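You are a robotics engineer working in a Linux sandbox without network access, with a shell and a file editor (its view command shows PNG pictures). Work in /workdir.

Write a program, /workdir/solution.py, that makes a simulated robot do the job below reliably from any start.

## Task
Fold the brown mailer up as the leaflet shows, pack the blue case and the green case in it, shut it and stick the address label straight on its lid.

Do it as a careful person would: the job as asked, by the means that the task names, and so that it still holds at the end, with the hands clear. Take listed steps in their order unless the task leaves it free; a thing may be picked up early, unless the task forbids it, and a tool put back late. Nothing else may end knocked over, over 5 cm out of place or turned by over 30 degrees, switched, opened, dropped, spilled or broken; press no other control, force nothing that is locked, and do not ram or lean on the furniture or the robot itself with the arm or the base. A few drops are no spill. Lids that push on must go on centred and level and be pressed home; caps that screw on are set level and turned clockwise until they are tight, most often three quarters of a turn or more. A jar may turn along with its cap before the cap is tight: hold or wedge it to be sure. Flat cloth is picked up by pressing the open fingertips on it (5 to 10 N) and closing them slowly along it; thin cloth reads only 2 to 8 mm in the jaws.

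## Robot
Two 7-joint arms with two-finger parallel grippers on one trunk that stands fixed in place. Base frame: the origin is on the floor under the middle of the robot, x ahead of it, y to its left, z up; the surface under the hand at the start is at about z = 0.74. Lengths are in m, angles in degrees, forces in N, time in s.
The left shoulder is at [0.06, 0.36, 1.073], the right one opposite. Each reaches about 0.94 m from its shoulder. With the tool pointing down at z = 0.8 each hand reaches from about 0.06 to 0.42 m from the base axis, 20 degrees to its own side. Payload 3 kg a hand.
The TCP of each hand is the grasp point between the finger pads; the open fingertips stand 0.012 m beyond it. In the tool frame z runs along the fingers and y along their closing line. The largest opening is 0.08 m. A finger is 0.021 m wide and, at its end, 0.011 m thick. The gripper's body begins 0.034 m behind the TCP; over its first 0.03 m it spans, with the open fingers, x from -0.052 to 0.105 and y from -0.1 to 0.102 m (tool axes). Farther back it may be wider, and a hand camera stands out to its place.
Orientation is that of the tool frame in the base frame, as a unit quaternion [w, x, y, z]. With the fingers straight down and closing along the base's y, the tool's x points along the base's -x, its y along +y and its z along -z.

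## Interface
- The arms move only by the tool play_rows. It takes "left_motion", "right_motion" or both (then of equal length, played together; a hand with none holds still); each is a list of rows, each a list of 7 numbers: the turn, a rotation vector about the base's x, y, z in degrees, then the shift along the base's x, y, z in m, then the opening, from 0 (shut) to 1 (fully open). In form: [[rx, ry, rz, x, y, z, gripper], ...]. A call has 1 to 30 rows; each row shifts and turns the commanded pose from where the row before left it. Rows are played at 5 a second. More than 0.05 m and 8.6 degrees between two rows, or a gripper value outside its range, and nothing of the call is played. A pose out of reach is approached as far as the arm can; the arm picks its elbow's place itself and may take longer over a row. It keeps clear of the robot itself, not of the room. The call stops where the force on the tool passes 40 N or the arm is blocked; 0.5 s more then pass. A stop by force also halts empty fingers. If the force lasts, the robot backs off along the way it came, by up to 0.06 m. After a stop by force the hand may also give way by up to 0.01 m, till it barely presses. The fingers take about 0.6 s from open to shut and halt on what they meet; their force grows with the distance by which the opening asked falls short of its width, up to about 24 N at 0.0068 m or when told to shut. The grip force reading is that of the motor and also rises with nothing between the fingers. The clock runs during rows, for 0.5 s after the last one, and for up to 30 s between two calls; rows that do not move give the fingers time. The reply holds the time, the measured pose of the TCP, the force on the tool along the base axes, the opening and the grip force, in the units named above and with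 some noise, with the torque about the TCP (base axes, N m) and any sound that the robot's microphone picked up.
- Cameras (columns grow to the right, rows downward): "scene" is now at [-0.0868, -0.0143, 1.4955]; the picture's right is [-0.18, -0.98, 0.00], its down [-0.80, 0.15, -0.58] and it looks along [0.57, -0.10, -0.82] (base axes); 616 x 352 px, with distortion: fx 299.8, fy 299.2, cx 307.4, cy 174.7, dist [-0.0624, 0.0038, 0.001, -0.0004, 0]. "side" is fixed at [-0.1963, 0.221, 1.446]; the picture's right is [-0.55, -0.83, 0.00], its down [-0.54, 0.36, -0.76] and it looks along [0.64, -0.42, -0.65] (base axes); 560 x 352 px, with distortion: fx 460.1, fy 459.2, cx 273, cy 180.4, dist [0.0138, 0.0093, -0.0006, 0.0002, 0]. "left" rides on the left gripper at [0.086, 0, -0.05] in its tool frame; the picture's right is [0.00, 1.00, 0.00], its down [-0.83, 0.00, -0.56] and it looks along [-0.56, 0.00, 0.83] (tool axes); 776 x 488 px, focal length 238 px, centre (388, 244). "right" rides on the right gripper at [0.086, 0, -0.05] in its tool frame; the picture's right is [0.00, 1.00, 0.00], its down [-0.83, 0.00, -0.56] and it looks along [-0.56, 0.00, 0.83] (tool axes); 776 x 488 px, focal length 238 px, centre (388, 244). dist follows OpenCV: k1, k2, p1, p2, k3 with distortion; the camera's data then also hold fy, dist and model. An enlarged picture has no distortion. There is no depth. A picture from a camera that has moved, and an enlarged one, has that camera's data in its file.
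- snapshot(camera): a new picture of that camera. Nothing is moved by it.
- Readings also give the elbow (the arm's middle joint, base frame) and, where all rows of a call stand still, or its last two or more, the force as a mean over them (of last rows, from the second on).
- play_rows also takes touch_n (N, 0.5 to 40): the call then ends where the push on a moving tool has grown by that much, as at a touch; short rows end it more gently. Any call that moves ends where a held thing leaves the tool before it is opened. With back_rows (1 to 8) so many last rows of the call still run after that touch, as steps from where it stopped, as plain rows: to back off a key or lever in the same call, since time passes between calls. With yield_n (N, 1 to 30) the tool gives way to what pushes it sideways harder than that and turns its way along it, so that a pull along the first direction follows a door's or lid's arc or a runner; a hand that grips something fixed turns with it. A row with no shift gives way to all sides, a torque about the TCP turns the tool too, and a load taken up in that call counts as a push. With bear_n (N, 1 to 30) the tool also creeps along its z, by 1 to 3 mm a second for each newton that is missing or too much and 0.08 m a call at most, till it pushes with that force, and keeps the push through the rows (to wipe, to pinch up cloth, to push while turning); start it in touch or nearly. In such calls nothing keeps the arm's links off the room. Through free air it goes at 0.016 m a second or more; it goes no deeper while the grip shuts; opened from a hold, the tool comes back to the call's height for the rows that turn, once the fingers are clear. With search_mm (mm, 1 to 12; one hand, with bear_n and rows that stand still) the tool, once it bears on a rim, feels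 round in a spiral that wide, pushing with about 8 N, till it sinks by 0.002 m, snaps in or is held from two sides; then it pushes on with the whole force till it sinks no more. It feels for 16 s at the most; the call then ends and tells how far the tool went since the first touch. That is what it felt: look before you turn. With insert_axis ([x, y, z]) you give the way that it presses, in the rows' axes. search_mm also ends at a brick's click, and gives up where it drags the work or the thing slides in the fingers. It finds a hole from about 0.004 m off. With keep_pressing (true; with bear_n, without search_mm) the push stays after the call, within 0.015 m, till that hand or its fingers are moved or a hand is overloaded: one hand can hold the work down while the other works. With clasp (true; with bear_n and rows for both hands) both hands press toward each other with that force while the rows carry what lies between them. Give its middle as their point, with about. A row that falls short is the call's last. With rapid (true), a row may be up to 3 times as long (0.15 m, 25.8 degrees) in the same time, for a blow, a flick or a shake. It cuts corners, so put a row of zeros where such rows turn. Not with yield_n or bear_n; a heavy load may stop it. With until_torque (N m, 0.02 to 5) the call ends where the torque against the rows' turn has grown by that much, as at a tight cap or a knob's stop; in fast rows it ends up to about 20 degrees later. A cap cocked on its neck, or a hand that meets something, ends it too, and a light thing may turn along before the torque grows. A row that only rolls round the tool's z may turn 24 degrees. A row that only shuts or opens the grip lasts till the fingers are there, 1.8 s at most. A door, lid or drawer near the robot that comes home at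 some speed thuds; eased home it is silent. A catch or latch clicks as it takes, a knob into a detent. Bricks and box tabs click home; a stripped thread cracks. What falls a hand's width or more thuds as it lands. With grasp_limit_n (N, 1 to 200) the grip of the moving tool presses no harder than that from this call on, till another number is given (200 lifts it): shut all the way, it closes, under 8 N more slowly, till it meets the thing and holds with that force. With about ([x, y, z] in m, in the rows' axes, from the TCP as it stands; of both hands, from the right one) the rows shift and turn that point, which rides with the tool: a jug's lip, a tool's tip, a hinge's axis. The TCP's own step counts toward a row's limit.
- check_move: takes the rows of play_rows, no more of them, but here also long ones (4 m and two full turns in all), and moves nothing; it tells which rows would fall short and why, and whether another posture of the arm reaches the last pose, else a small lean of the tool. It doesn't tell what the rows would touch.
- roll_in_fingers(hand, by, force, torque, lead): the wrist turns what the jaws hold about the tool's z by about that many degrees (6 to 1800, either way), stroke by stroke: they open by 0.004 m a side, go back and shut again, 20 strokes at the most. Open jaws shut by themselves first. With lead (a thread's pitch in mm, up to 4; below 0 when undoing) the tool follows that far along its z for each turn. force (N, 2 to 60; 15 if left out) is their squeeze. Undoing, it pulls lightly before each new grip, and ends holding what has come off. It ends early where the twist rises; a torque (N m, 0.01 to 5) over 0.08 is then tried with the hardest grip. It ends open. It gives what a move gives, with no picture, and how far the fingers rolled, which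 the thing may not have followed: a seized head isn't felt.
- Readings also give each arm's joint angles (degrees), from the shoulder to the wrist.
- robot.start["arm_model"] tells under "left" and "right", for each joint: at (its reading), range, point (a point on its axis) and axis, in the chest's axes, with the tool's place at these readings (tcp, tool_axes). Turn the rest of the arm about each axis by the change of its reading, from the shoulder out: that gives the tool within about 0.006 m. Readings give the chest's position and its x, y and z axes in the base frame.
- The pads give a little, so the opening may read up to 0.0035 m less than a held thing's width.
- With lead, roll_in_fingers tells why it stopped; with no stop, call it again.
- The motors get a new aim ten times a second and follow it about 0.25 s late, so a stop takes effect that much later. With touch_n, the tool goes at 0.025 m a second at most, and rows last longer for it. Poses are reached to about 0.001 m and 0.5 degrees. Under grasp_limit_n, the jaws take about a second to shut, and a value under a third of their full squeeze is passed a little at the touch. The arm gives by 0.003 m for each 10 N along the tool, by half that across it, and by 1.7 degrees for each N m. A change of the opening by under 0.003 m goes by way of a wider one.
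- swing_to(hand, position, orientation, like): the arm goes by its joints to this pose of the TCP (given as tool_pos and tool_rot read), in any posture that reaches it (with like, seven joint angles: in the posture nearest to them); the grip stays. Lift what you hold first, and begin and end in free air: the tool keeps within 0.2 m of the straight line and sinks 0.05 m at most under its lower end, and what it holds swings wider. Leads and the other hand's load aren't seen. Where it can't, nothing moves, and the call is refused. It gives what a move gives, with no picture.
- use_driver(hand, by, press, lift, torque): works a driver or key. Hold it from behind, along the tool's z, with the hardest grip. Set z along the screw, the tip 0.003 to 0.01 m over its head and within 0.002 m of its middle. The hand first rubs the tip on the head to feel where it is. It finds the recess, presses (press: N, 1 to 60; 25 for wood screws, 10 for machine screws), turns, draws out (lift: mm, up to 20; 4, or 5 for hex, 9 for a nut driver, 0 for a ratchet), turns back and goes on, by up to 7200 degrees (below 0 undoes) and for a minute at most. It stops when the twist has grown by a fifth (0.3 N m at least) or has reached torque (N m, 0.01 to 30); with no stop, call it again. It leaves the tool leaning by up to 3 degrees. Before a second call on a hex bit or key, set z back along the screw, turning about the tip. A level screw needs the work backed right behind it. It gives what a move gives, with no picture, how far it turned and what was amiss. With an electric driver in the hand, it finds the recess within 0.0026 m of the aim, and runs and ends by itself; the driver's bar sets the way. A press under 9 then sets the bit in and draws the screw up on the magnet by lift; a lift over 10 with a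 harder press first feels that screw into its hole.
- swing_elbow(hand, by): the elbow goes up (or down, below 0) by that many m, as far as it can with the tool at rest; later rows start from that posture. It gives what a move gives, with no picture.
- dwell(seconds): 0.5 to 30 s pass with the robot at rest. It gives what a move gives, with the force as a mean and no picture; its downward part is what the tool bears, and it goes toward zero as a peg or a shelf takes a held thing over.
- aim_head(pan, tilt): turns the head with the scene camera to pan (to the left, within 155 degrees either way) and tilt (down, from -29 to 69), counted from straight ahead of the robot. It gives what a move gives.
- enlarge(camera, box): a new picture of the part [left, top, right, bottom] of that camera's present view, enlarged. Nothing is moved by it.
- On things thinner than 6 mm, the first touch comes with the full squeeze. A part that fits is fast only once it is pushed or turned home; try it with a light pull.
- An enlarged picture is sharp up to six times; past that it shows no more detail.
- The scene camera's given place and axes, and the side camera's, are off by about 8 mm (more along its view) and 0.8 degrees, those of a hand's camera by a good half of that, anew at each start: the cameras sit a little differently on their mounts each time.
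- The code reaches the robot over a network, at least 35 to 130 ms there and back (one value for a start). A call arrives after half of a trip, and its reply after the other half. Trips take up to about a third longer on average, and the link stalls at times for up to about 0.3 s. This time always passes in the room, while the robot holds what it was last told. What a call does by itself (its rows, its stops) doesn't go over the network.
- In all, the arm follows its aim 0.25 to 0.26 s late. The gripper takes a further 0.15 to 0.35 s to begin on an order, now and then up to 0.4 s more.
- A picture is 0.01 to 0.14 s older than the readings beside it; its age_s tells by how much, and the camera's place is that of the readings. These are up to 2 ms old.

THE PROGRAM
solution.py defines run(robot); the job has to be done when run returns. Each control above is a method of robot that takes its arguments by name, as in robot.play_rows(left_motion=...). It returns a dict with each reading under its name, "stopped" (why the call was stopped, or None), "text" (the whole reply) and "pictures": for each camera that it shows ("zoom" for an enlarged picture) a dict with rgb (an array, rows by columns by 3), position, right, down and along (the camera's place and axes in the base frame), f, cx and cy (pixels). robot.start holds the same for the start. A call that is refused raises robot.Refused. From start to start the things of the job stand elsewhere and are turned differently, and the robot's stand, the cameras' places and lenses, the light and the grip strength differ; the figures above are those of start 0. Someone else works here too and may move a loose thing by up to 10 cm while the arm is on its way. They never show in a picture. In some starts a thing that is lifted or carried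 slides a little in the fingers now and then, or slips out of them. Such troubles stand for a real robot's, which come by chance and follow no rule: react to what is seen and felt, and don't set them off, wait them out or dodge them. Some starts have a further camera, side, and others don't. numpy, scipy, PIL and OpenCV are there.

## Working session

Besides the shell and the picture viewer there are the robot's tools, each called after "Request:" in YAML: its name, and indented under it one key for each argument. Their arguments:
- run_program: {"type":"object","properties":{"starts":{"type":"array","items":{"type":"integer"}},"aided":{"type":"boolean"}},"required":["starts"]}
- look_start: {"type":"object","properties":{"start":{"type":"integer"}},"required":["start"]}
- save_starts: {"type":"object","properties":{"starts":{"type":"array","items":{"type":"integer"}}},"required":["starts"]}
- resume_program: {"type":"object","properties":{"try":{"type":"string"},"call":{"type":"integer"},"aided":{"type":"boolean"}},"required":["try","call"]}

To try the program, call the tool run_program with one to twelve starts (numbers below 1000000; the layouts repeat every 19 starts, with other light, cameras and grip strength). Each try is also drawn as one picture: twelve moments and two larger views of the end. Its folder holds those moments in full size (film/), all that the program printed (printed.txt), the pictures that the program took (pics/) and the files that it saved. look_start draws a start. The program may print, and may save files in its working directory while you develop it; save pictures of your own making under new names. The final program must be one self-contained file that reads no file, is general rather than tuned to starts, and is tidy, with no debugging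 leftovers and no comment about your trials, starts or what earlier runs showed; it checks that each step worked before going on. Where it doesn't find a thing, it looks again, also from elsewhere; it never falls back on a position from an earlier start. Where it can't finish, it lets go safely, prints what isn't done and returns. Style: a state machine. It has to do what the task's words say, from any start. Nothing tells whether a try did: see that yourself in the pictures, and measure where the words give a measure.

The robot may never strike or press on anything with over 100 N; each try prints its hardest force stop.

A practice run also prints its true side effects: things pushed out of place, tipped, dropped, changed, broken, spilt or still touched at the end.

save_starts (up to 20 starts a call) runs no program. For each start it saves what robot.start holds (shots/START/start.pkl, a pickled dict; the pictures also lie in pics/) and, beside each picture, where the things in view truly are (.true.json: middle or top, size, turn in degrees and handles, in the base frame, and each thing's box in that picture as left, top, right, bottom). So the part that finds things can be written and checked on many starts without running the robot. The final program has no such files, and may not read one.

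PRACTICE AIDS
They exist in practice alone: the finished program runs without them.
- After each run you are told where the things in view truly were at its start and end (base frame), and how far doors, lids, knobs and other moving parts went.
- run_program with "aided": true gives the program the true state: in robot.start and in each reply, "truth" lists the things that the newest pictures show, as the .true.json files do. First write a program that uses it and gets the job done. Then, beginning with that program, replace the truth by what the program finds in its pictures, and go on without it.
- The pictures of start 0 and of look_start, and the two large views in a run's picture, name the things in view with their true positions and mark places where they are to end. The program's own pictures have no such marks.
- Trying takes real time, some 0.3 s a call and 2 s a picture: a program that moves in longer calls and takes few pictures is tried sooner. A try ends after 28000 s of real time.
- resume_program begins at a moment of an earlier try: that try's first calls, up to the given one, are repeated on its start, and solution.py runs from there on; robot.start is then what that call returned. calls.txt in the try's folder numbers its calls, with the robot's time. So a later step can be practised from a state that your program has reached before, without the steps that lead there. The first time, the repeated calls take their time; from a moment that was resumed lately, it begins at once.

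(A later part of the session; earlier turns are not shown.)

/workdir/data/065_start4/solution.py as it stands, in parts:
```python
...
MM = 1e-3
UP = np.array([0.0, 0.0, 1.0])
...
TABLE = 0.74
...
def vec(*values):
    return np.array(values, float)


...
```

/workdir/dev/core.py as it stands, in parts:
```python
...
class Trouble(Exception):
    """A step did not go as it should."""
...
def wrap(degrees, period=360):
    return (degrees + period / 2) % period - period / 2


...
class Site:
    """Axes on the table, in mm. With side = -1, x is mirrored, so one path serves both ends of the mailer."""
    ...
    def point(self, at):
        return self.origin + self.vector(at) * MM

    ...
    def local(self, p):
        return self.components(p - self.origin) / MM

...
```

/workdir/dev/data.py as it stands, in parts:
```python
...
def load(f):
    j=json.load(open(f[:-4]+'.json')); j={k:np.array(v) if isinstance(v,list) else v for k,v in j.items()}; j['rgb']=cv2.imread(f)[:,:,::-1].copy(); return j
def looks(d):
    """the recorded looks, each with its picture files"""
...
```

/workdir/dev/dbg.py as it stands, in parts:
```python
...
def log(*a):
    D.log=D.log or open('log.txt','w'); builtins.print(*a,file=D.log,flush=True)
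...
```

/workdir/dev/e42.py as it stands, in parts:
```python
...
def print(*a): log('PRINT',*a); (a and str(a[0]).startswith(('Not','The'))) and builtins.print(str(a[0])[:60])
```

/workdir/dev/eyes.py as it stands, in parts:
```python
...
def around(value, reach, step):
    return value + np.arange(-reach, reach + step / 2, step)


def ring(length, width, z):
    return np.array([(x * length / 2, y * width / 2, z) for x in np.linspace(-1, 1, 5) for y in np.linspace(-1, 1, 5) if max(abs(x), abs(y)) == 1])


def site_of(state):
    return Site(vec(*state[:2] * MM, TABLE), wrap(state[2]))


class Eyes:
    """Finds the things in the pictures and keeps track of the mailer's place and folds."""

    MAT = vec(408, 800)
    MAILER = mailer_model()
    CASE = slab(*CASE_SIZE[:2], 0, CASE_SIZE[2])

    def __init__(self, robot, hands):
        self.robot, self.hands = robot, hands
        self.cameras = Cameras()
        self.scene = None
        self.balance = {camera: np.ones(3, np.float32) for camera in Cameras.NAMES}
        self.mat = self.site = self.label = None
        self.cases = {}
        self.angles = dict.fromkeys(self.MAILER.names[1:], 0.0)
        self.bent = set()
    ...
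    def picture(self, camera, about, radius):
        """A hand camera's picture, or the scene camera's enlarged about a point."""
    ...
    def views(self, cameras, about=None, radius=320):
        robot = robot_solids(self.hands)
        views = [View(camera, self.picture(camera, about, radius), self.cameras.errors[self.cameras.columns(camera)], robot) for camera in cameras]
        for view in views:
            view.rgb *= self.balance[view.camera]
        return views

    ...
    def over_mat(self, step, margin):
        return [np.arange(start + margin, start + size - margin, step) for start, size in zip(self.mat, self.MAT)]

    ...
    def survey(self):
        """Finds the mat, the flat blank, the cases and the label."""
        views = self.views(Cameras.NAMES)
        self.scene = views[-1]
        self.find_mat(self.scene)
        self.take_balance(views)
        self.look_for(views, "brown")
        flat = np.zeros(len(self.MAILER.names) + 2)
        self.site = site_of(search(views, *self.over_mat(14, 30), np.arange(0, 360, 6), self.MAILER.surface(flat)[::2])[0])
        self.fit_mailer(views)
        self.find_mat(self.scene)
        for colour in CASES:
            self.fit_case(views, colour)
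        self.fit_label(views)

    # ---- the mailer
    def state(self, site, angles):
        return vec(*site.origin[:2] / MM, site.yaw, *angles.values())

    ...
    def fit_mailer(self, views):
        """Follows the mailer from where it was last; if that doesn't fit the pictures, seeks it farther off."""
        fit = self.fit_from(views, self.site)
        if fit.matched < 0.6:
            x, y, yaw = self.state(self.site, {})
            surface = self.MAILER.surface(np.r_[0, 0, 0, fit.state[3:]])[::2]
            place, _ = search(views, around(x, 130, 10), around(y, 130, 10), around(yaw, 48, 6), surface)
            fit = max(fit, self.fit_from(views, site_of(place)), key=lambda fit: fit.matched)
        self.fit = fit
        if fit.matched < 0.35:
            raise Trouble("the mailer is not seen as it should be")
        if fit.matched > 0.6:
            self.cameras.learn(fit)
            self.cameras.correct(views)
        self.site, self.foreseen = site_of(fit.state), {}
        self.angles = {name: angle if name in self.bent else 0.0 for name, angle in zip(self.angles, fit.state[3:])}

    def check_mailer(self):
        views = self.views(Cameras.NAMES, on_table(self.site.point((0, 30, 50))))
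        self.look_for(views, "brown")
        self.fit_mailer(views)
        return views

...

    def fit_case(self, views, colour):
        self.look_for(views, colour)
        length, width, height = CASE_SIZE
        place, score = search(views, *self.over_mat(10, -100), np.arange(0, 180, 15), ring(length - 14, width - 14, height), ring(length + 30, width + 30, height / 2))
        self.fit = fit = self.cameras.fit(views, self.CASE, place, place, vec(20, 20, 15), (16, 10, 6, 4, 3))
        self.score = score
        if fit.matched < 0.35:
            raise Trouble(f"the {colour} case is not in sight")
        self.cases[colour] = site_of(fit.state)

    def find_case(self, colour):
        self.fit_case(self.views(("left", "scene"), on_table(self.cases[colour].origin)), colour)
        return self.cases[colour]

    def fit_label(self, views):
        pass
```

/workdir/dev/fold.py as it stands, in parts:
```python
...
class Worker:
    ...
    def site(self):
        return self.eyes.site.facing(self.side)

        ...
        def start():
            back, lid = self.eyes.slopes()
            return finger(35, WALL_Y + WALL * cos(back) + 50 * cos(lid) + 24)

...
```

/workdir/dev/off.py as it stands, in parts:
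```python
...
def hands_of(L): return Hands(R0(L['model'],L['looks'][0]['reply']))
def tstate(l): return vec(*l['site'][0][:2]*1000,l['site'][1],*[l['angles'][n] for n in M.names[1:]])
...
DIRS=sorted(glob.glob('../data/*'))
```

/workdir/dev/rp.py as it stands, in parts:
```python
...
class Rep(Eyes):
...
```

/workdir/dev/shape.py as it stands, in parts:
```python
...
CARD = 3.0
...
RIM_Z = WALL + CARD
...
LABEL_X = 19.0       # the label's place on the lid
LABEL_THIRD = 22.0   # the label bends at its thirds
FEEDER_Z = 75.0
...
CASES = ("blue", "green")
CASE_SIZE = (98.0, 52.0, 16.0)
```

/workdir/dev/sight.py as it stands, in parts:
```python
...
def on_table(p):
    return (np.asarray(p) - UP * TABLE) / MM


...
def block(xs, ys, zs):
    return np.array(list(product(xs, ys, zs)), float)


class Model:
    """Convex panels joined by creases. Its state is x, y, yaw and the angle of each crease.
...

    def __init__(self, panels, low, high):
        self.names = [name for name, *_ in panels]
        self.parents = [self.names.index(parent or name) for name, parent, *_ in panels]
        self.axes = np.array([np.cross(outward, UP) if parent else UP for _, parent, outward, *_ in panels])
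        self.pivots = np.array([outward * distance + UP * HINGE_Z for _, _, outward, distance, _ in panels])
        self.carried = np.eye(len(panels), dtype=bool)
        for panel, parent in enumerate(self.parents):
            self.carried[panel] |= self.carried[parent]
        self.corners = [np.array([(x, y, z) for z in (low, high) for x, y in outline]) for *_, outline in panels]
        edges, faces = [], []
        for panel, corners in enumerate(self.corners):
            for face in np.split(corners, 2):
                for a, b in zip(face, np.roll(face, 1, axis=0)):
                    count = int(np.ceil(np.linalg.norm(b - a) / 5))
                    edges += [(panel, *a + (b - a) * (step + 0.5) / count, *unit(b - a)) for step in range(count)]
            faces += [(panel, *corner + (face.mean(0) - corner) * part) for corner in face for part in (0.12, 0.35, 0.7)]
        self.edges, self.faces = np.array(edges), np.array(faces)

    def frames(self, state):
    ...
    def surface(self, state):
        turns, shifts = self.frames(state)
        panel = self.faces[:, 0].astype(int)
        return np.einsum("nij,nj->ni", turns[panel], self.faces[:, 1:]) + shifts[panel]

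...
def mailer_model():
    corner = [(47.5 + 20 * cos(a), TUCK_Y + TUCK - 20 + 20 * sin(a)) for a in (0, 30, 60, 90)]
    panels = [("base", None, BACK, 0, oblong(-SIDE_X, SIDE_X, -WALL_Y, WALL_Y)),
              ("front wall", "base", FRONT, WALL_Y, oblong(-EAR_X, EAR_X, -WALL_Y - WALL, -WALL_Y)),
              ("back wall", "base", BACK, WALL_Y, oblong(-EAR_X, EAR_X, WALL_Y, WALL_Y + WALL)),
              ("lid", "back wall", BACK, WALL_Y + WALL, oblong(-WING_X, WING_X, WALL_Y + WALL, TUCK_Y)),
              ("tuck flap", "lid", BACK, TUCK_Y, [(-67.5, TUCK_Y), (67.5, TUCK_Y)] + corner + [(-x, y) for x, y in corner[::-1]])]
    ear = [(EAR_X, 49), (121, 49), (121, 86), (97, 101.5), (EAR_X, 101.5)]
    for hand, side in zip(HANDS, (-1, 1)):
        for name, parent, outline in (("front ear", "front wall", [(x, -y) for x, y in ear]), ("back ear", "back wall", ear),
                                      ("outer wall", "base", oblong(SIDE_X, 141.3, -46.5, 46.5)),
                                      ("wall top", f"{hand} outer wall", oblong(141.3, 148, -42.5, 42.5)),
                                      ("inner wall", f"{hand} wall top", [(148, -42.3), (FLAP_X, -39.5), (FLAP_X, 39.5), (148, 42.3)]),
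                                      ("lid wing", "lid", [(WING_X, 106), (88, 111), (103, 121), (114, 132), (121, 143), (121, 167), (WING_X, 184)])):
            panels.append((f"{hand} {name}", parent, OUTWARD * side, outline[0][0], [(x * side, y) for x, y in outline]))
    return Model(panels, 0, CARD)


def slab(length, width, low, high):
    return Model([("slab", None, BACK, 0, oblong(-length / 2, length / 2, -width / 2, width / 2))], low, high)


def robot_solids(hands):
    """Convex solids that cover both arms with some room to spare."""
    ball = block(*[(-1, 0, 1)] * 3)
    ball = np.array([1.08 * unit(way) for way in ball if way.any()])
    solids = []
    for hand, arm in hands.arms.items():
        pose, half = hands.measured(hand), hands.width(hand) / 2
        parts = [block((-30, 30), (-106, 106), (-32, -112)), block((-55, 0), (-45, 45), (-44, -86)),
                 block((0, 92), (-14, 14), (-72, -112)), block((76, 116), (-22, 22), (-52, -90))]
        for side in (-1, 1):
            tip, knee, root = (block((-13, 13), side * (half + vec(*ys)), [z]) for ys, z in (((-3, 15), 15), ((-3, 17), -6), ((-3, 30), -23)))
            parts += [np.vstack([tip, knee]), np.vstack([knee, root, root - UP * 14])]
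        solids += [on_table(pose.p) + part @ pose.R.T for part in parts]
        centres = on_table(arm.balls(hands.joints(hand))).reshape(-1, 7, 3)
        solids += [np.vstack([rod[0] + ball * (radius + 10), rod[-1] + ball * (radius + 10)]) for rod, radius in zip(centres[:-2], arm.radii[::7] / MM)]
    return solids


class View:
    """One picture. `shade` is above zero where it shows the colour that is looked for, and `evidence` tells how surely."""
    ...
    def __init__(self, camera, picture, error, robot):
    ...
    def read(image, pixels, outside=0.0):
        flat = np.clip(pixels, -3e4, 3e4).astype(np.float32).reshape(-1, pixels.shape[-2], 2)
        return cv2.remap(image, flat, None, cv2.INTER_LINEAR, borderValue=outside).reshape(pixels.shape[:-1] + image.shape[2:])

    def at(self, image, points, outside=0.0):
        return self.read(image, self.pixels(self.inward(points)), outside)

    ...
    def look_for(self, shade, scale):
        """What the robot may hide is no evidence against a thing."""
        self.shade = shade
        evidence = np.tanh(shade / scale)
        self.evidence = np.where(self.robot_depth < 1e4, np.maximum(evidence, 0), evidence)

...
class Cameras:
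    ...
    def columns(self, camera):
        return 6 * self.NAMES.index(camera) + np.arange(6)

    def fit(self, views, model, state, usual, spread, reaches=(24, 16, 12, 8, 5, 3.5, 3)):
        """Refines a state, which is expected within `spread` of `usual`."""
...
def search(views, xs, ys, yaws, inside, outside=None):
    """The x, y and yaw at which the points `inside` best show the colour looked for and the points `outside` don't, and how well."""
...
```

View /tmp/m1.png

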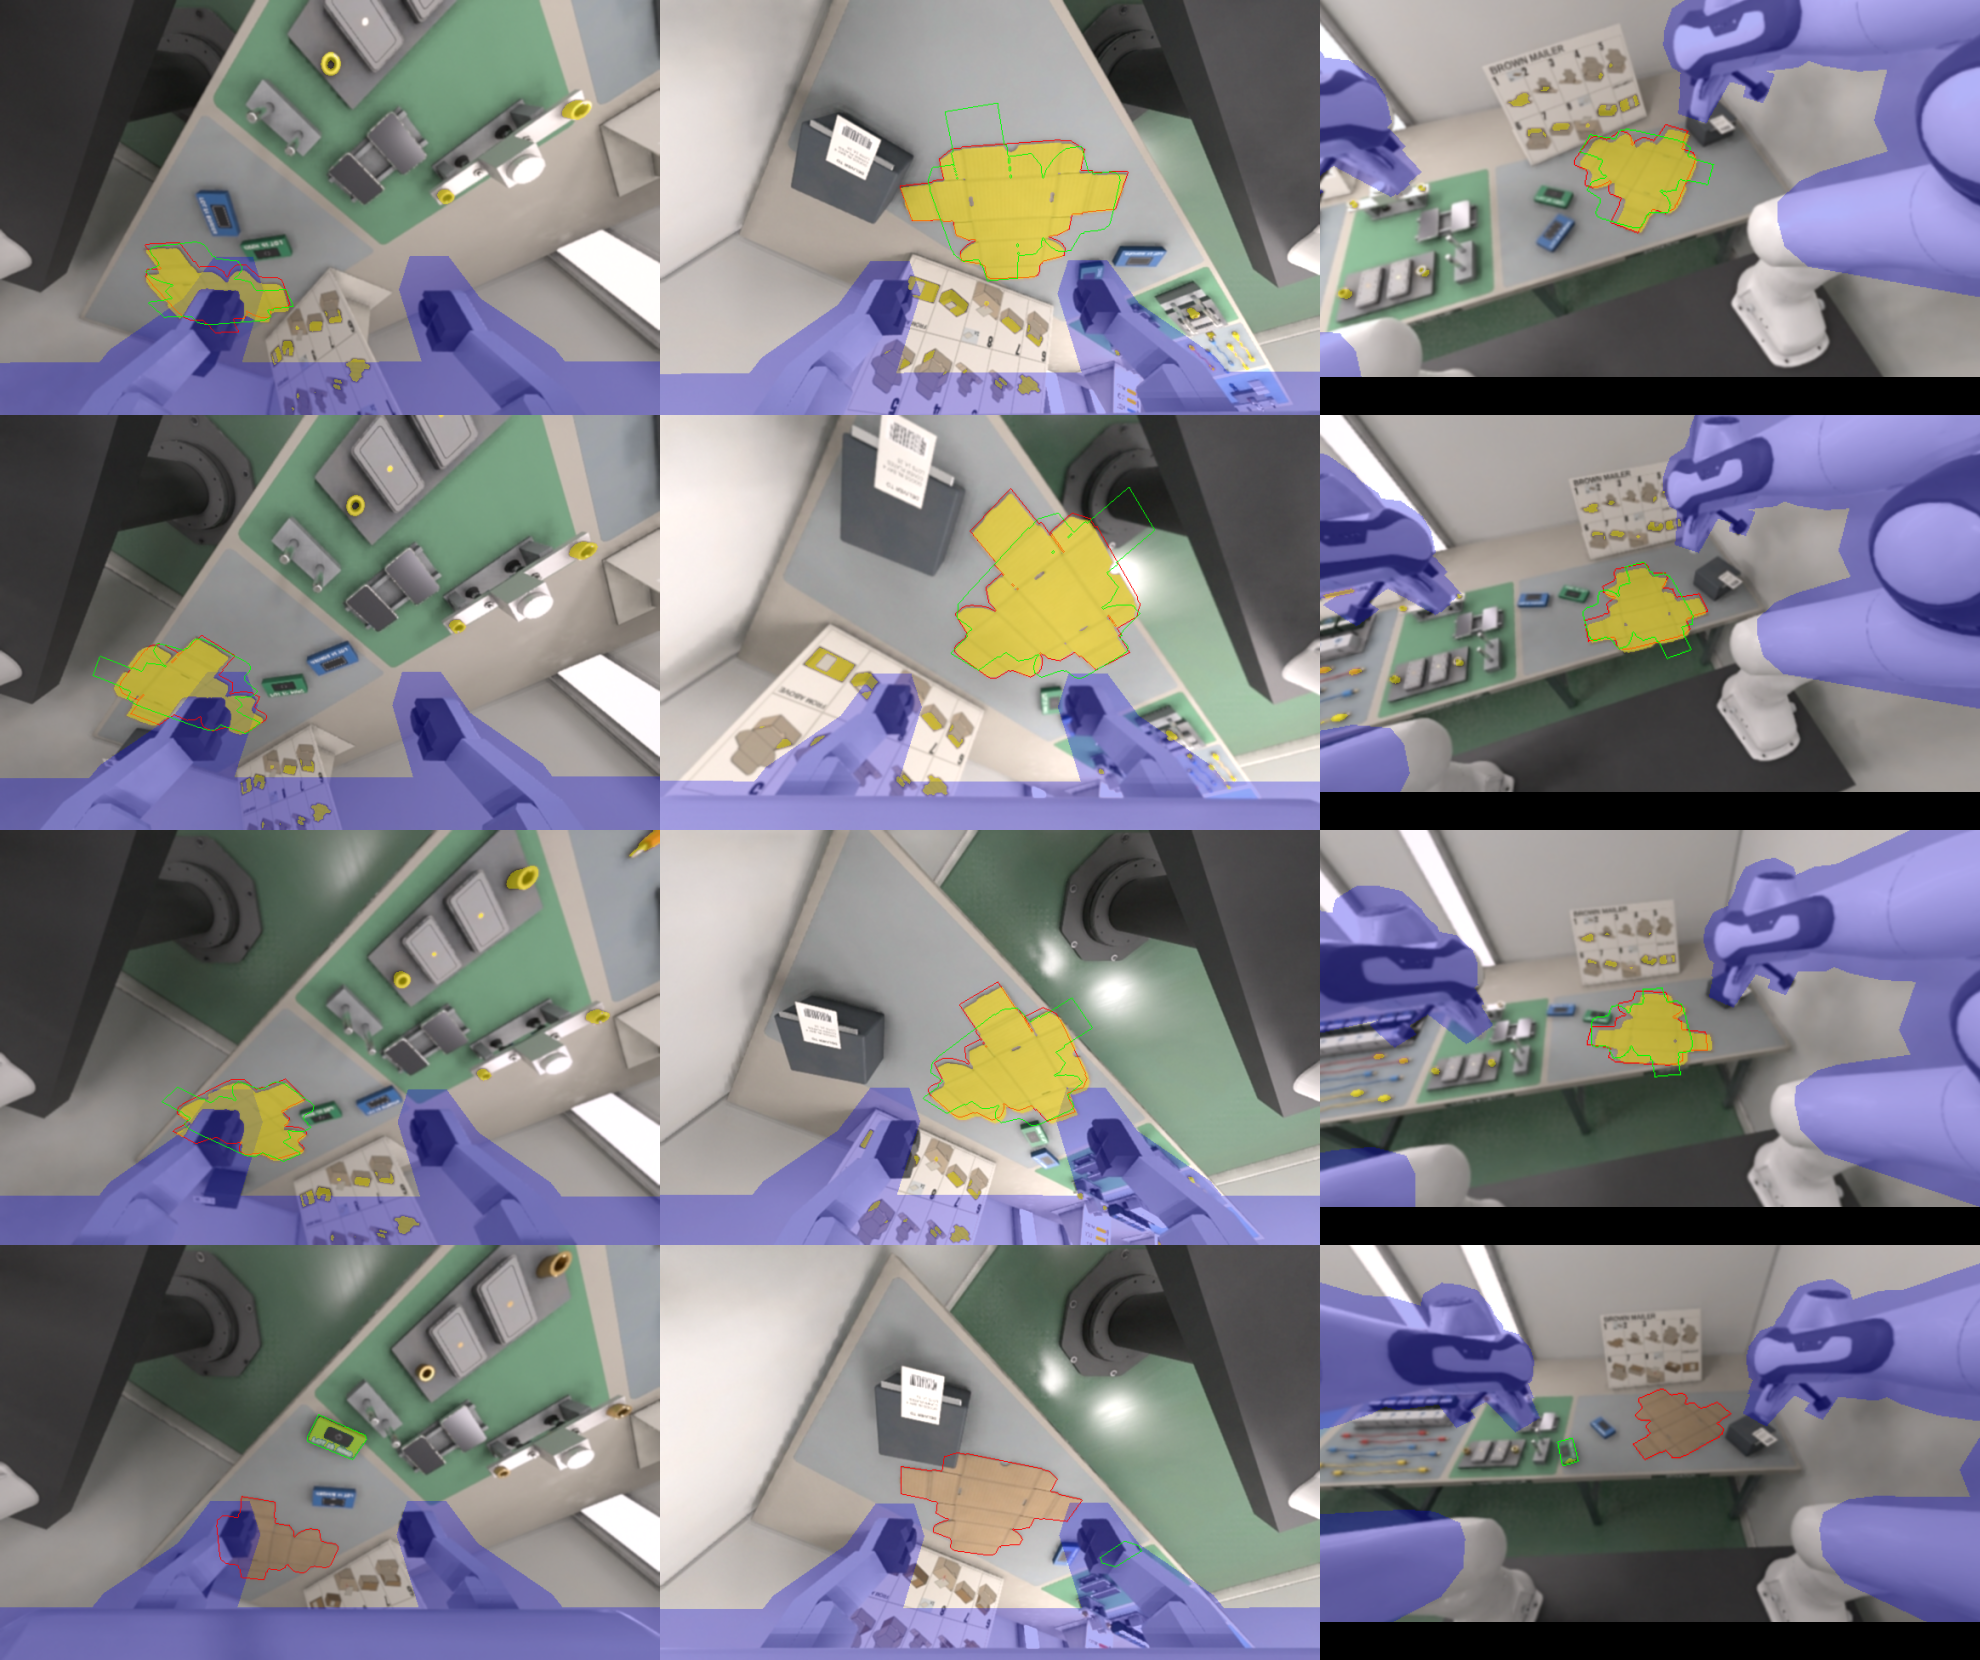

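View /tmp/m.png

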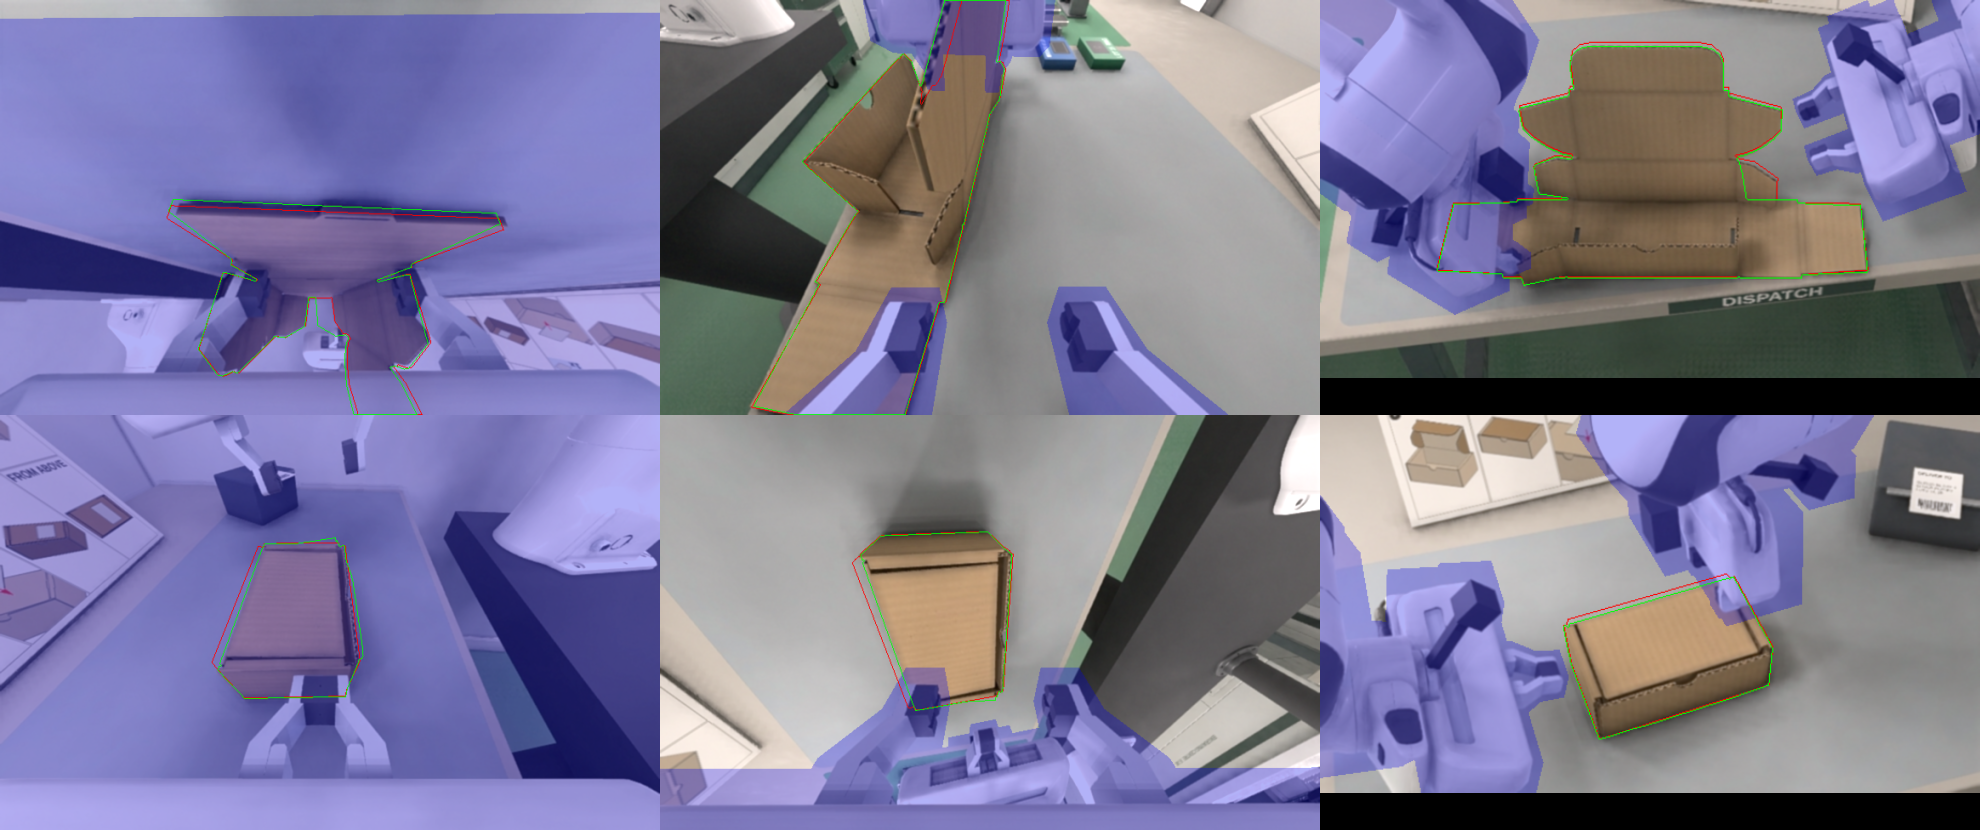

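```bash
cd /workdir/dev; python - <<'E'
s=open('sight.py').read()
s=s.replace('''            faces += [(panel, *corner + (face.mean(0) - corner) * part) for corner in face for part in (0.12, 0.35, 0.7)]
        self.edges, self.faces = np.array(edges), np.array(faces)
''','''        self.edges = np.array(edges)
        grid = block(np.arange(-15, 16) * spacing, np.arange(-15, 17) * spacing, [high])
        within = np.array([[cv2.pointPolygonTest(np.float32(outline), at[:2], True) for *_, outline in panels] for at in grid])
        depth = within.max(1) / spacing
        self.faces, self.surround = np.column_stack([within.argmax(1), grid])[depth > 0.1], grid[(depth < -0.6) & (depth > -1.6)]
''').replace("edges, faces = [], []","edges = []").replace("def __init__(self, panels, low, high):","def __init__(self, panels, low, high, spacing):")
s=s.replace("Model(panels, 0, CARD)","Model(panels, 0, CARD, 22)").replace("width / 2))], low, high)","width / 2))], low, high, width / 2.6)")
s=s.replace('''def robot_solids(hands):
    """Convex solids that cover both arms with some room to spare."""''','''def robot_solids(hands, camera):
    """Convex solids that cover both arms with some room to spare, but for the camera itself."""''')
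s=s.replace('''        parts = [block((-30, 30), (-106, 106), (-32, -112)), block((-55, 0), (-45, 45), (-44, -86)),
                 block((0, 92), (-14, 14), (-72, -112)), block((76, 116), (-22, 22), (-52, -90))]
''','''        parts = [block((-24, 24), (-106, 106), (-33, -112)), block((-55, 0), (-45, 45), (-44, -86))]
        if hand != camera:
            parts += [block((0, 92), (-14, 14), (-72, -112)), block((76, 116), (-22, 22), (-48, -90))]
''')
s=s.replace("for rod, radius in zip(centres[:-2], arm.radii[::7] / MM)]","for rod, radius in zip(centres[:-2], arm.radii[::7] / MM)][:None if hand != camera else -2]")
open('sight.py','w').write(s)
s=open('eyes.py').read()
s=s.replace('''        robot = robot_solids(self.hands)
        views = [View(camera, self.picture(camera, about, radius), self.cameras.errors[self.cameras.columns(camera)], robot) for camera in cameras]
''','''        views = [View(camera, self.picture(camera, about, radius), self.cameras.errors[self.cameras.columns(camera)], robot_solids(self.hands, camera))
                 for camera in cameras]
''')
s=s.replace('''        flat = np.zeros(len(self.MAILER.names) + 2)
        self.site = site_of(search(views, *self.over_mat(14, 30), np.arange(0, 360, 6), self.MAILER.surface(flat)[::2])[0])
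''','''        self.site = site_of(search(views, *self.over_mat(16, 30), np.arange(0, 360, 8), self.MAILER.faces[:, 1:], self.MAILER.surround)[0])
''')
s=s.replace("fit.state[3:]])[::2]","fit.state[3:]])")
a=s.index("def ring("); b=s.index("def site_of")
s=s[:a]+s[b:]
a=s.index("    def fit_case")
s=s[:a]+'''    def fit_case(self, views, colour):
        self.look_for(views, colour)
        place, score = search(views, *self.over_mat(10, -100), np.arange(0, 180, 15), self.CASE.faces[:, 1:], self.CASE.surround)
        self.fit = fit = self.cameras.fit(views, self.CASE, place, place, vec(20, 20, 15), (16, 10, 6, 4, 3))
        self.score = score * len(views)
        if score * len(views) < 0.7:
            raise Trouble(f"the {colour} case is not in sight")
        self.cases[colour] = site_of(fit.state)

    def find_case(self, colour):
        self.fit_case(self.views(("left", "scene"), on_table(self.cases[colour].origin)), colour)
        return self.cases[colour]

    def fit_label(self, views, model, xs, ys, yaws, around_it):
        """Finds the label as a patch that is brighter than the points around it, then its rim by a level just under its own brightness."""
        papers = []
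        for view in views:
            line = 3 * view.f / np.linalg.norm(view.position - vec(xs.mean(), ys.mean(), FEEDER_Z))
            papers.append(cv2.morphologyEx(view.rgb[..., 2] + 4, cv2.MORPH_CLOSE, np.ones([2 * int(line) + 1] * 2)))
            view.evidence = np.where(view.robot_depth < 1e4, 0, np.log(papers[-1] / np.median(papers[-1])))
        place, score = search(views, xs, ys, yaws, model.faces[:, 1:], around_it)
        for view, paper in zip(views, papers):
            level = np.percentile(view.at(paper, model.surface(place), 255), 70)
            view.look_for(paper - 0.86 * level, 0.05 * level)
        self.fit = fit = self.cameras.fit(views, model, place, place, vec(12, 12, 10), (10, 7, 5, 3, 3))
        self.score = score * len(views)
        if fit.matched < 0.3:
            raise Trouble("the label is not in sight")
        return site_of(fit.state)

    def fit_fed_label(self, views):
        feeder = block((-48, 48), np.linspace(20, 95, 5), [FEEDER_Z]), block((-20, 0, 20), (50, 70, 90), [FEEDER_Z]), self.FED_LABEL.surround
        self.label = self.fit_label(views, self.FED_LABEL, self.over_mat(8, -60)[0], self.mat[1] + np.arange(-20, 330, 8), np.arange(0, 360, 10), np.vstack(feeder))

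    def find_label(self):
        self.fit_fed_label(self.views(("right", "scene"), on_table(self.label.point((0, 0, FEEDER_Z))), 200))
        return self.label

    def find_stuck_label(self):
        views = self.check_mailer()
        x, y, yaw = self.state(Site(self.site.point((LABEL_X, 0, 0)), self.site.yaw), {})
        return self.fit_label(views, self.STUCK_LABEL, around(x, 12, 3), around(y, 40, 4), around(yaw, 20, 5), block((-36, 36), (-25, 0, 25), [RIM_Z]))
'''
s=s.replace("self.fit_label(views)\n","self.fit_fed_label(views)\n")
s=s.replace("    CASE = slab(*CASE_SIZE[:2], 0, CASE_SIZE[2])\n","    CASE = slab(*CASE_SIZE[:2], 0, CASE_SIZE[2])\n    FED_LABEL, STUCK_LABEL = (slab(50, 3 * LABEL_THIRD, z, z) for z in (FEEDER_Z, RIM_Z))\n")
open('eyes.py','w').write(s)
E
cat > v4.py <<'E'
"""survey + case + label looks"""
from rp import *
def tr(l,name): return [Site(vec(*t['centre'][:2],TABLE),t['yaw']) for t in l['truth'] if t['name']==name]
def er(S,Ts,p): 
    if not Ts: return 'no truth'
    T=min(Ts,key=lambda T:np.linalg.norm(T.origin-S.origin)); return np.r_[T.local(S.origin)[:2],wrap(S.yaw-T.yaw,p)]
def go(d):
    L=looks(d); H=hands_of(L); E=Rep(None,H); E.l=l=L['looks'][0]; t0=time.time(); o=d[8:].ljust(12); ff=E.fit_case; fm=E.fit_mailer; log=[]
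    def fc(v,c):
        try: ff(v,c)
        finally: log.append('%s s%.1f m%.2f %s'%(c[0],E.score,E.fit.matched,er(site_of(E.fit.state),tr(l,'case'),180)))
    def fma(v): fm(v); log.append('M m%.2f %s'%(E.fit.matched,er(E.site,tr(l,'brown mailer'),360)))
    E.fit_case=fc; E.fit_mailer=fma
    try: E.survey()
    except Trouble as t: log.append(str(t))
    st=pickle.load(open('../shots/%s/start.pkl'%d.split('start')[1],'rb'))
    return o+' %s '%E.mat+' | '.join(log)+' | L s%.1f m%.2f %s'%(E.score,E.fit.matched,er(site_of(E.fit.state),tr(l,'address label'),360))+' %.0fs'%(time.time()-t0)
from multiprocessing import Pool
for o in Pool(2).imap(go,[d for d in DIRS if '065' in d or '13' in d]): print(o)
E
time python v4.py
```

```text
064_start13  [ 472. -562.] M m0.97 [ 0.4 -2.5  0.2] | b s3.2 m0.88 [1.3 0.6 0.4] | g s2.5 m0.56 [-1.7  1.4  1. ] | the label is not in sight | L s1.6 m0.25 [  20.4    0.7 -179.3] 7s
065_start0   [ 272. -562.] M m0.97 [1.5 1.2 0.6] | b s4.9 m0.87 [0.2 1.6 0. ] | g s2.0 m0.55 [-1.2 -0.7  0.4] | L s2.1 m0.89 [-2.5  2.4 -0.6] 8s
065_start11  [ 424. -514.] M m0.97 [2.6 2.  0.4] | b s3.5 m0.86 [ 2.7  1.4 -0.1] | g s2.5 m0.50 [-2.9  0.5 -1. ] | L s1.9 m0.39 [ -0.4  -1.4 114.3] 12s
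065_start14  [ 276. -566.] M m0.96 [ 3.   0.6 -0.3] | b s3.8 m0.83 [ 3.6 -0.1 -0. ] | g s2.3 m0.70 [1.4 3.7 0.7] | L s2.1 m0.43 [ -3.4   7.4 125.6] 11s
065_start16  [ 420. -514.] M m0.95 [ 0.1 -1.   0.3] | b s3.1 m0.85 [ 1.4  1.1 -0.2] | g s1.4 m0.33 [-0.4 -3.1  0.1] | L s2.1 m0.38 [ 4.2 -1.6 49.5] 13s
065_start2   [ 368. -522.] M m0.97 [ 1.6  3.9 -0.1] | b s3.0 m0.78 [-2.2 -2.5  1.4] | g s1.7 m0.66 [-1.8  3.  -0.1] | L s2.1 m0.36 [  2.    5.3 132.7] 12s
065_start4   [ 220. -510.] M m0.96 [-2.  -1.7  0.5] | b s3.8 m0.91 [1.3 1.6 0.2] | g s2.2 m0.67 [-2.5 -0.  -0.5] | L s2.3 m0.85 [-2.5 -0.9  0.6] 12s
065_start5   [ 320. -566.] M m0.96 [ 0.1 -2.2  0. ] | b s3.6 m0.83 [ 1.9 -1.7  0.2] | g s2.1 m0.54 [-2.1  1.8 -0.2] | L s2.0 m0.83 [-3.2 -2.  -0.6] 12s
065_start6   [ 524. -510.] M m0.95 [-3.3  2.9  0.2] | b s3.1 m0.77 [-0.1 -1.2 -0.4] | g s2.4 m0.50 [ 1.4  1.9 -0.3] | L s3.2 m0.87 [  -3.5    1.8 -180. ] 11s
065_start8   [ 420. -562.] M m0.96 [-3.5 -0.3  0.3] | b s3.9 m0.69 [ 2.7  1.8 -0.7] | g s1.8 m0.45 [-2.9 -1.7  0.9] | the label is not in sight | L s1.6 m0.19 [-26.    5.9 175.9] 11s
065_start9   [ 268. -614.] M m0.96 [-2.2  0.7 -0.1] | b s5.1 m0.89 [ 0.9 -2.1 -0.5] | g s2.1 m0.54 [-2.  -2.1 -0.6] | L s2.2 m0.37 [ -1.4  -3.8 -44.1] 9s
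real	1m5.422s
user	1m39.948s
sys	0m11.005s
```

```bash
cd /workdir/dev; sed -i 's|low, high, width / 2.6)|low, high, width / 7)|' sight.py; python - <<'E'
s=open('eyes.py').read()
s=s.replace('''        feeder = block((-48, 48), np.linspace(20, 95, 5), [FEEDER_Z]), block((-20, 0, 20), (50, 70, 90), [FEEDER_Z]), self.FED_LABEL.surround
        self.label = self.fit_label(views, self.FED_LABEL, self.over_mat(8, -60)[0], self.mat[1] + np.arange(-20, 330, 8), np.arange(0, 360, 10), np.vstack(feeder))
''','''        feeder = np.vstack([block((-40, -20, 0, 20, 40), (50, 65, 80), [FEEDER_Z]), self.FED_LABEL.surround])
        self.label = self.fit_label(views, self.FED_LABEL, self.over_mat(6, -60)[0], self.mat[1] + np.arange(0, 330, 6), np.arange(-160, -15, 10), feeder)
''')
s=s.replace("self.CASE.faces[:, 1:], self.CASE.surround)","self.CASE.faces[::2, 1:], 1.15 * self.CASE.surround - UP * 10)")
open('eyes.py','w').write(s)
E
time python v4.py
cat > v5.py <<'E'
"""case + label looks, with the cameras as learnt"""
from rp import *
exec(open('v4.py').read().split('def go')[0].split('import *')[1])
def go(d):
    L=looks(d); H=hands_of(L); E=Rep(None,H); out=[d]; prev=None; ims=[]
    for i,l in enumerate(L['looks']):
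        E.l=l; H.reply=l['reply']
        try:
            if i==0: E.survey()
            elif l['kind']=='mailer' and l['state']!='PRESS':
                if l['state'] in('ARRANGE','FRONT_FLAP'): E.site=site_of(tstate(l)); E.check_mailer()
            elif l['kind']=='case' and l['by'] in('take_case','g'):
                o=''
                for c in CASES:
                    try: E.find_case(c)
                    except Trouble: o+=' LOST'
                    o+=' %s s%.1f m%.2f %s'%(c[0],E.score,E.fit.matched,er(site_of(E.fit.state),tr(l,'case'),180))
                if i%3==0: out.append('%d %s'%(i,l['state'])+o)
            elif l['kind']=='label': E.find_label(); out.append('%d L s%.1f m%.2f %s'%(i,E.score,E.fit.matched,er(site_of(E.fit.state),tr(l,'address label'),360)))
            elif l['state']=='PRESS':
                E.site=site_of(tstate(l)); E.angles=dict(zip(E.angles,tstate(l)[3:])); E.bent=set(E.angles); E.find_stuck_label(); out.append('%d stuck s%.1f m%.2f %s'%(i,E.score,E.fit.matched,er(site_of(E.fit.state),tr(l,'address label'),360)))
        except Trouble as t: out.append('%d %s m%.2f'%(i,t,E.fit.matched))
    return '\n'.join(out)
from multiprocessing import Pool
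for o in Pool(2).imap(go,['../data/'+d for d in('064_start13','065_start9','065_start16','065_start8')]): print(o)
E
time python v5.py
```

```text
064_start13  [ 472. -562.] M m0.97 [ 0.4 -2.5  0.2] | b s3.0 m0.88 [1.2 0.3 0.3] | g s1.9 m0.56 [-1.7  1.4  1. ] | L s1.4 m0.89 [-3.8  0.2  0. ] 15s
065_start0   [ 272. -562.] M m0.97 [1.5 1.2 0.6] | b s4.5 m0.87 [0.2 1.6 0. ] | g s1.7 m0.55 [-1.3 -0.8  0.9] | L s1.9 m0.92 [-2.   2.8 -0.5] 15s
065_start11  [ 424. -514.] M m0.97 [2.6 2.  0.4] | b s3.3 m0.86 [ 2.7  1.4 -0.1] | g s2.5 m0.50 [-2.9  0.5 -1. ] | L s1.6 m0.91 [-1.3  1.2 -0.5] 10s
065_start14  [ 276. -566.] M m0.96 [ 3.   0.6 -0.3] | b s4.0 m0.83 [ 3.6 -0.1 -0. ] | g s1.9 m0.70 [1.4 3.7 0.7] | L s2.0 m0.90 [ 0.2  2.4 -0.4] 10s
065_start16  [ 420. -514.] M m0.95 [ 0.1 -1.   0.3] | b s3.2 m0.85 [ 1.   1.  -0.1] | g s1.3 m0.32 [-0.  -3.3  0.1] | L s2.0 m0.93 [-1.1 -1.2 -0.3] 8s
065_start2   [ 368. -522.] M m0.97 [ 1.6  3.9 -0.1] | b s3.0 m0.78 [-2.2 -2.5  1.4] | g s1.9 m0.66 [-2.   2.5 -0.1] | L s2.0 m0.89 [3.2 0.3 0.1] 8s
065_start4   [ 220. -510.] M m0.96 [-2.  -1.7  0.5] | b s3.7 m0.91 [1.3 1.6 0.2] | g s2.2 m0.66 [-2.6  0.1 -0.2] | L s2.2 m0.88 [-3.1 -0.7 -0. ] 8s
065_start5   [ 320. -566.] M m0.96 [ 0.1 -2.2  0. ] | b s3.5 m0.83 [ 1.9 -1.7  0.2] | g s2.1 m0.54 [-2.1  1.8 -0.2] | L s1.8 m0.89 [-2.3 -1.3 -0.3] 8s
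065_start6   [ 524. -510.] M m0.95 [-3.3  2.9  0.2] | b s3.2 m0.77 [-0.1 -1.2 -0.4] | g s2.1 m0.50 [ 1.2  2.3 -0.2] | L s3.0 m0.91 [-5.5  1.6  1.3] 8s
065_start8   [ 420. -562.] M m0.96 [-3.5 -0.3  0.3] | b s3.5 m0.69 [ 2.7  1.8 -0.7] | g s1.3 m0.45 [-2.9 -1.7  0.9] | L s1.4 m0.89 [-3.9  3.1  0.5] 8s
065_start9   [ 268. -614.] M m0.96 [-2.2  0.7 -0.1] | b s4.8 m0.89 [ 0.6 -2.2 -0.5] | g s2.3 m0.54 [-2.  -2.1 -0.6] | L s2.1 m0.94 [ 0.8 -3.1  0.5] 7s
../data/064_start13
3 CLEAR b s2.6 m0.92 [ 1.4  0.5 -0. ] g s2.6 m0.83 [-3.5 -1.1  0.7]
6 CLEAR b s3.6 m0.93 [2.6 0.2 0.2] g s2.6 m0.83 [-3.6 -1.4  0.6]
9 CLEAR b s3.7 m0.93 [3.5 0.4 0.3] g s2.3 m0.80 [-4.1 -0.3  0.6]
12 CLEAR b s3.6 m0.90 [3.9 1.8 0.2] g s2.4 m0.84 [-3.7 -0.7  0.6]
69 PACK b s3.5 m0.91 [1.1 0.3 0.1] g s2.6 m0.82 [-0.8  0.   0.4]
72 PACK b s3.3 m0.90 [1.3 0.  0.6] g s2.5 m0.83 [-0.6 -0.2  0.4]
75 PACK b s3.2 m0.89 [ 1.5 -2.   0.4] g s1.7 m0.16 [ 15.6 -15.3  49.4]
81 PACK b s1.5 m0.49 [-0.4  2.3 -0.1] g s2.2 m0.83 [-0.5  1.6  0.4]
97 L s1.2 m0.91 [-2.4  1.3  0.1]
98 L s1.9 m0.95 [-0.3  1.3  0.1]
99 L s1.5 m0.91 [ 1.4  0.9 -0.6]
102 stuck s1.6 m0.93 [-1.9 -1.1 -1.3]
../data/065_start9
3 CLEAR b s1.8 m0.82 [-0.8 -0.6 -0.4] g s3.3 m0.92 [ 0.  -2.2 -0.4]
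6 CLEAR b s2.6 m0.90 [-1.5 -0.7 -0.4] g s2.4 m0.83 [-1.5 -2.2 -0.2]
9 CLEAR b s3.1 m0.92 [-2.9 -2.8 -0.5] g s0.7 m0.00 [310.6 197.9  87. ]
12 CLEAR b s3.6 m0.93 [-3.  -2.5 -0.1] g s2.3 m0.83 [-2.4 -2.2 -0.4]
69 PACK b s3.3 m0.93 [-2.1 -1.   0.1] g s2.3 m0.82 [-1.9 -0.6 -0.3]
75 PACK b s1.7 m0.52 [-1.   1.7  0.6] g s2.1 m0.79 [-1.1 -0.3 -0.4]
92 L s1.2 m0.91 [-3.1 -0.8  0.8]
93 L s1.1 m0.74 [2.2 2.  0.6]
94 L s1.1 m0.76 [1.6 1.3 0.2]
97 stuck s1.2 m0.90 [-0.1  1.6 -1.5]
../data/065_start16
3 CLEAR b s3.5 m0.93 [-0.2 -0.3 -0.1] g s2.2 m0.75 [-0.2 -0.7  0.7]
6 CLEAR b s3.6 m0.91 [ 0.4  0.3 -0.2] g s2.0 m0.79 [-0.  -1.6  0.4]
9 CLEAR b s1.9 m0.84 [ 1.4  0.1 -0.1] g s1.9 m0.68 [-0.7 -0.6  0.7]
12 CLEAR b s2.7 m0.90 [ 0.8  1.  -0.3] g s2.3 m0.80 [-0.2 -1.1 -0.2]
63 PACK b s3.6 m0.93 [ 1.  -0.9 -0.3] g s2.4 m0.78 [ 0.   0.6 -0.3]
69 PACK b s2.3 m0.63 [ 1.9  1.7 -0.2] g s0.8 m0.00 [ 242.1 -148.5  -27. ]
72 PACK b s1.8 m0.48 [ 0.8  2.9 -0.2] g s2.4 m0.76 [ 0.2 -0.3 -0.2]
101 L s1.1 m0.91 [ 0.9  0.6 -0.2]
102 L s0.9 m0.91 [-0.3  0.9  0. ]
103 L s0.8 m0.91 [2.7 1.4 0.1]
106 the mailer is not seen as it should be m0.00
107 the mailer is not seen as it should be m0.00
../data/065_start8
3 CLEAR b s2.3 m0.81 [4.  2.5 0.2] g s2.6 m0.75 [-3.8 -1.6  0.6]
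6 CLEAR b s2.5 m0.89 [4.7 2.7 0.5] g s2.2 m0.83 [-4.4 -2.2  0.3]
9 CLEAR b s3.3 m0.85 [3.6 2.3 0.3] g s2.1 m0.70 [-3.7 -2.1 -0.2]
12 CLEAR b s3.4 m0.83 [4.7 2.3 0.1] g s2.3 m0.82 [-3.9 -3.   0.1]
57 PACK b s1.3 m0.46 [ -3.1   9.6 -20.8] g s1.1 m0.16 [-12.4 -20.9 -37.3]
60 PACK b s3.3 m0.83 [ 2.   1.2 -0.2] g s2.4 m0.79 [-1.2 -1.8 -0.2]
66 PACK b s1.5 m0.49 [ 1.7 -1.4 -2.4] g s2.0 m0.73 [-1.  -0.6  0.1]
69 PACK b s1.2 m0.36 [ 2.2 -0.1 -7.5] g s2.7 m0.87 [-0.9  0.1  0.2]
72 PACK b s0.9 m0.34 [ 1.4 -2.  -1.1] g s2.3 m0.84 [-0.3 -0.2  0.2]
75 PACK b s1.5 m0.44 [ 1.3 -1.1 -0.7] g s1.9 m0.29 [-6.9 -1.4 11.6]
81 PACK b s1.0 m0.51 [ 0.9 -2.5 -1.7] g s1.4 m0.16 [  6.3 -31.7  59.7]
87 PACK b s1.4 m0.46 [ 0.6 -1.7 -0. ] g s1.4 m0.38 [-20.8 -28.1  53.1]
93 PACK b s0.9 m0.51 [ 1.6 -1.9 -1.2] g s1.5 m0.32 [-1.9 37.9 88.7]
real	0m57.659s
user	1m31.386s
sys	0m10.378s

real	5m9.955s
user	7m31.707s
sys	0m44.307s
```

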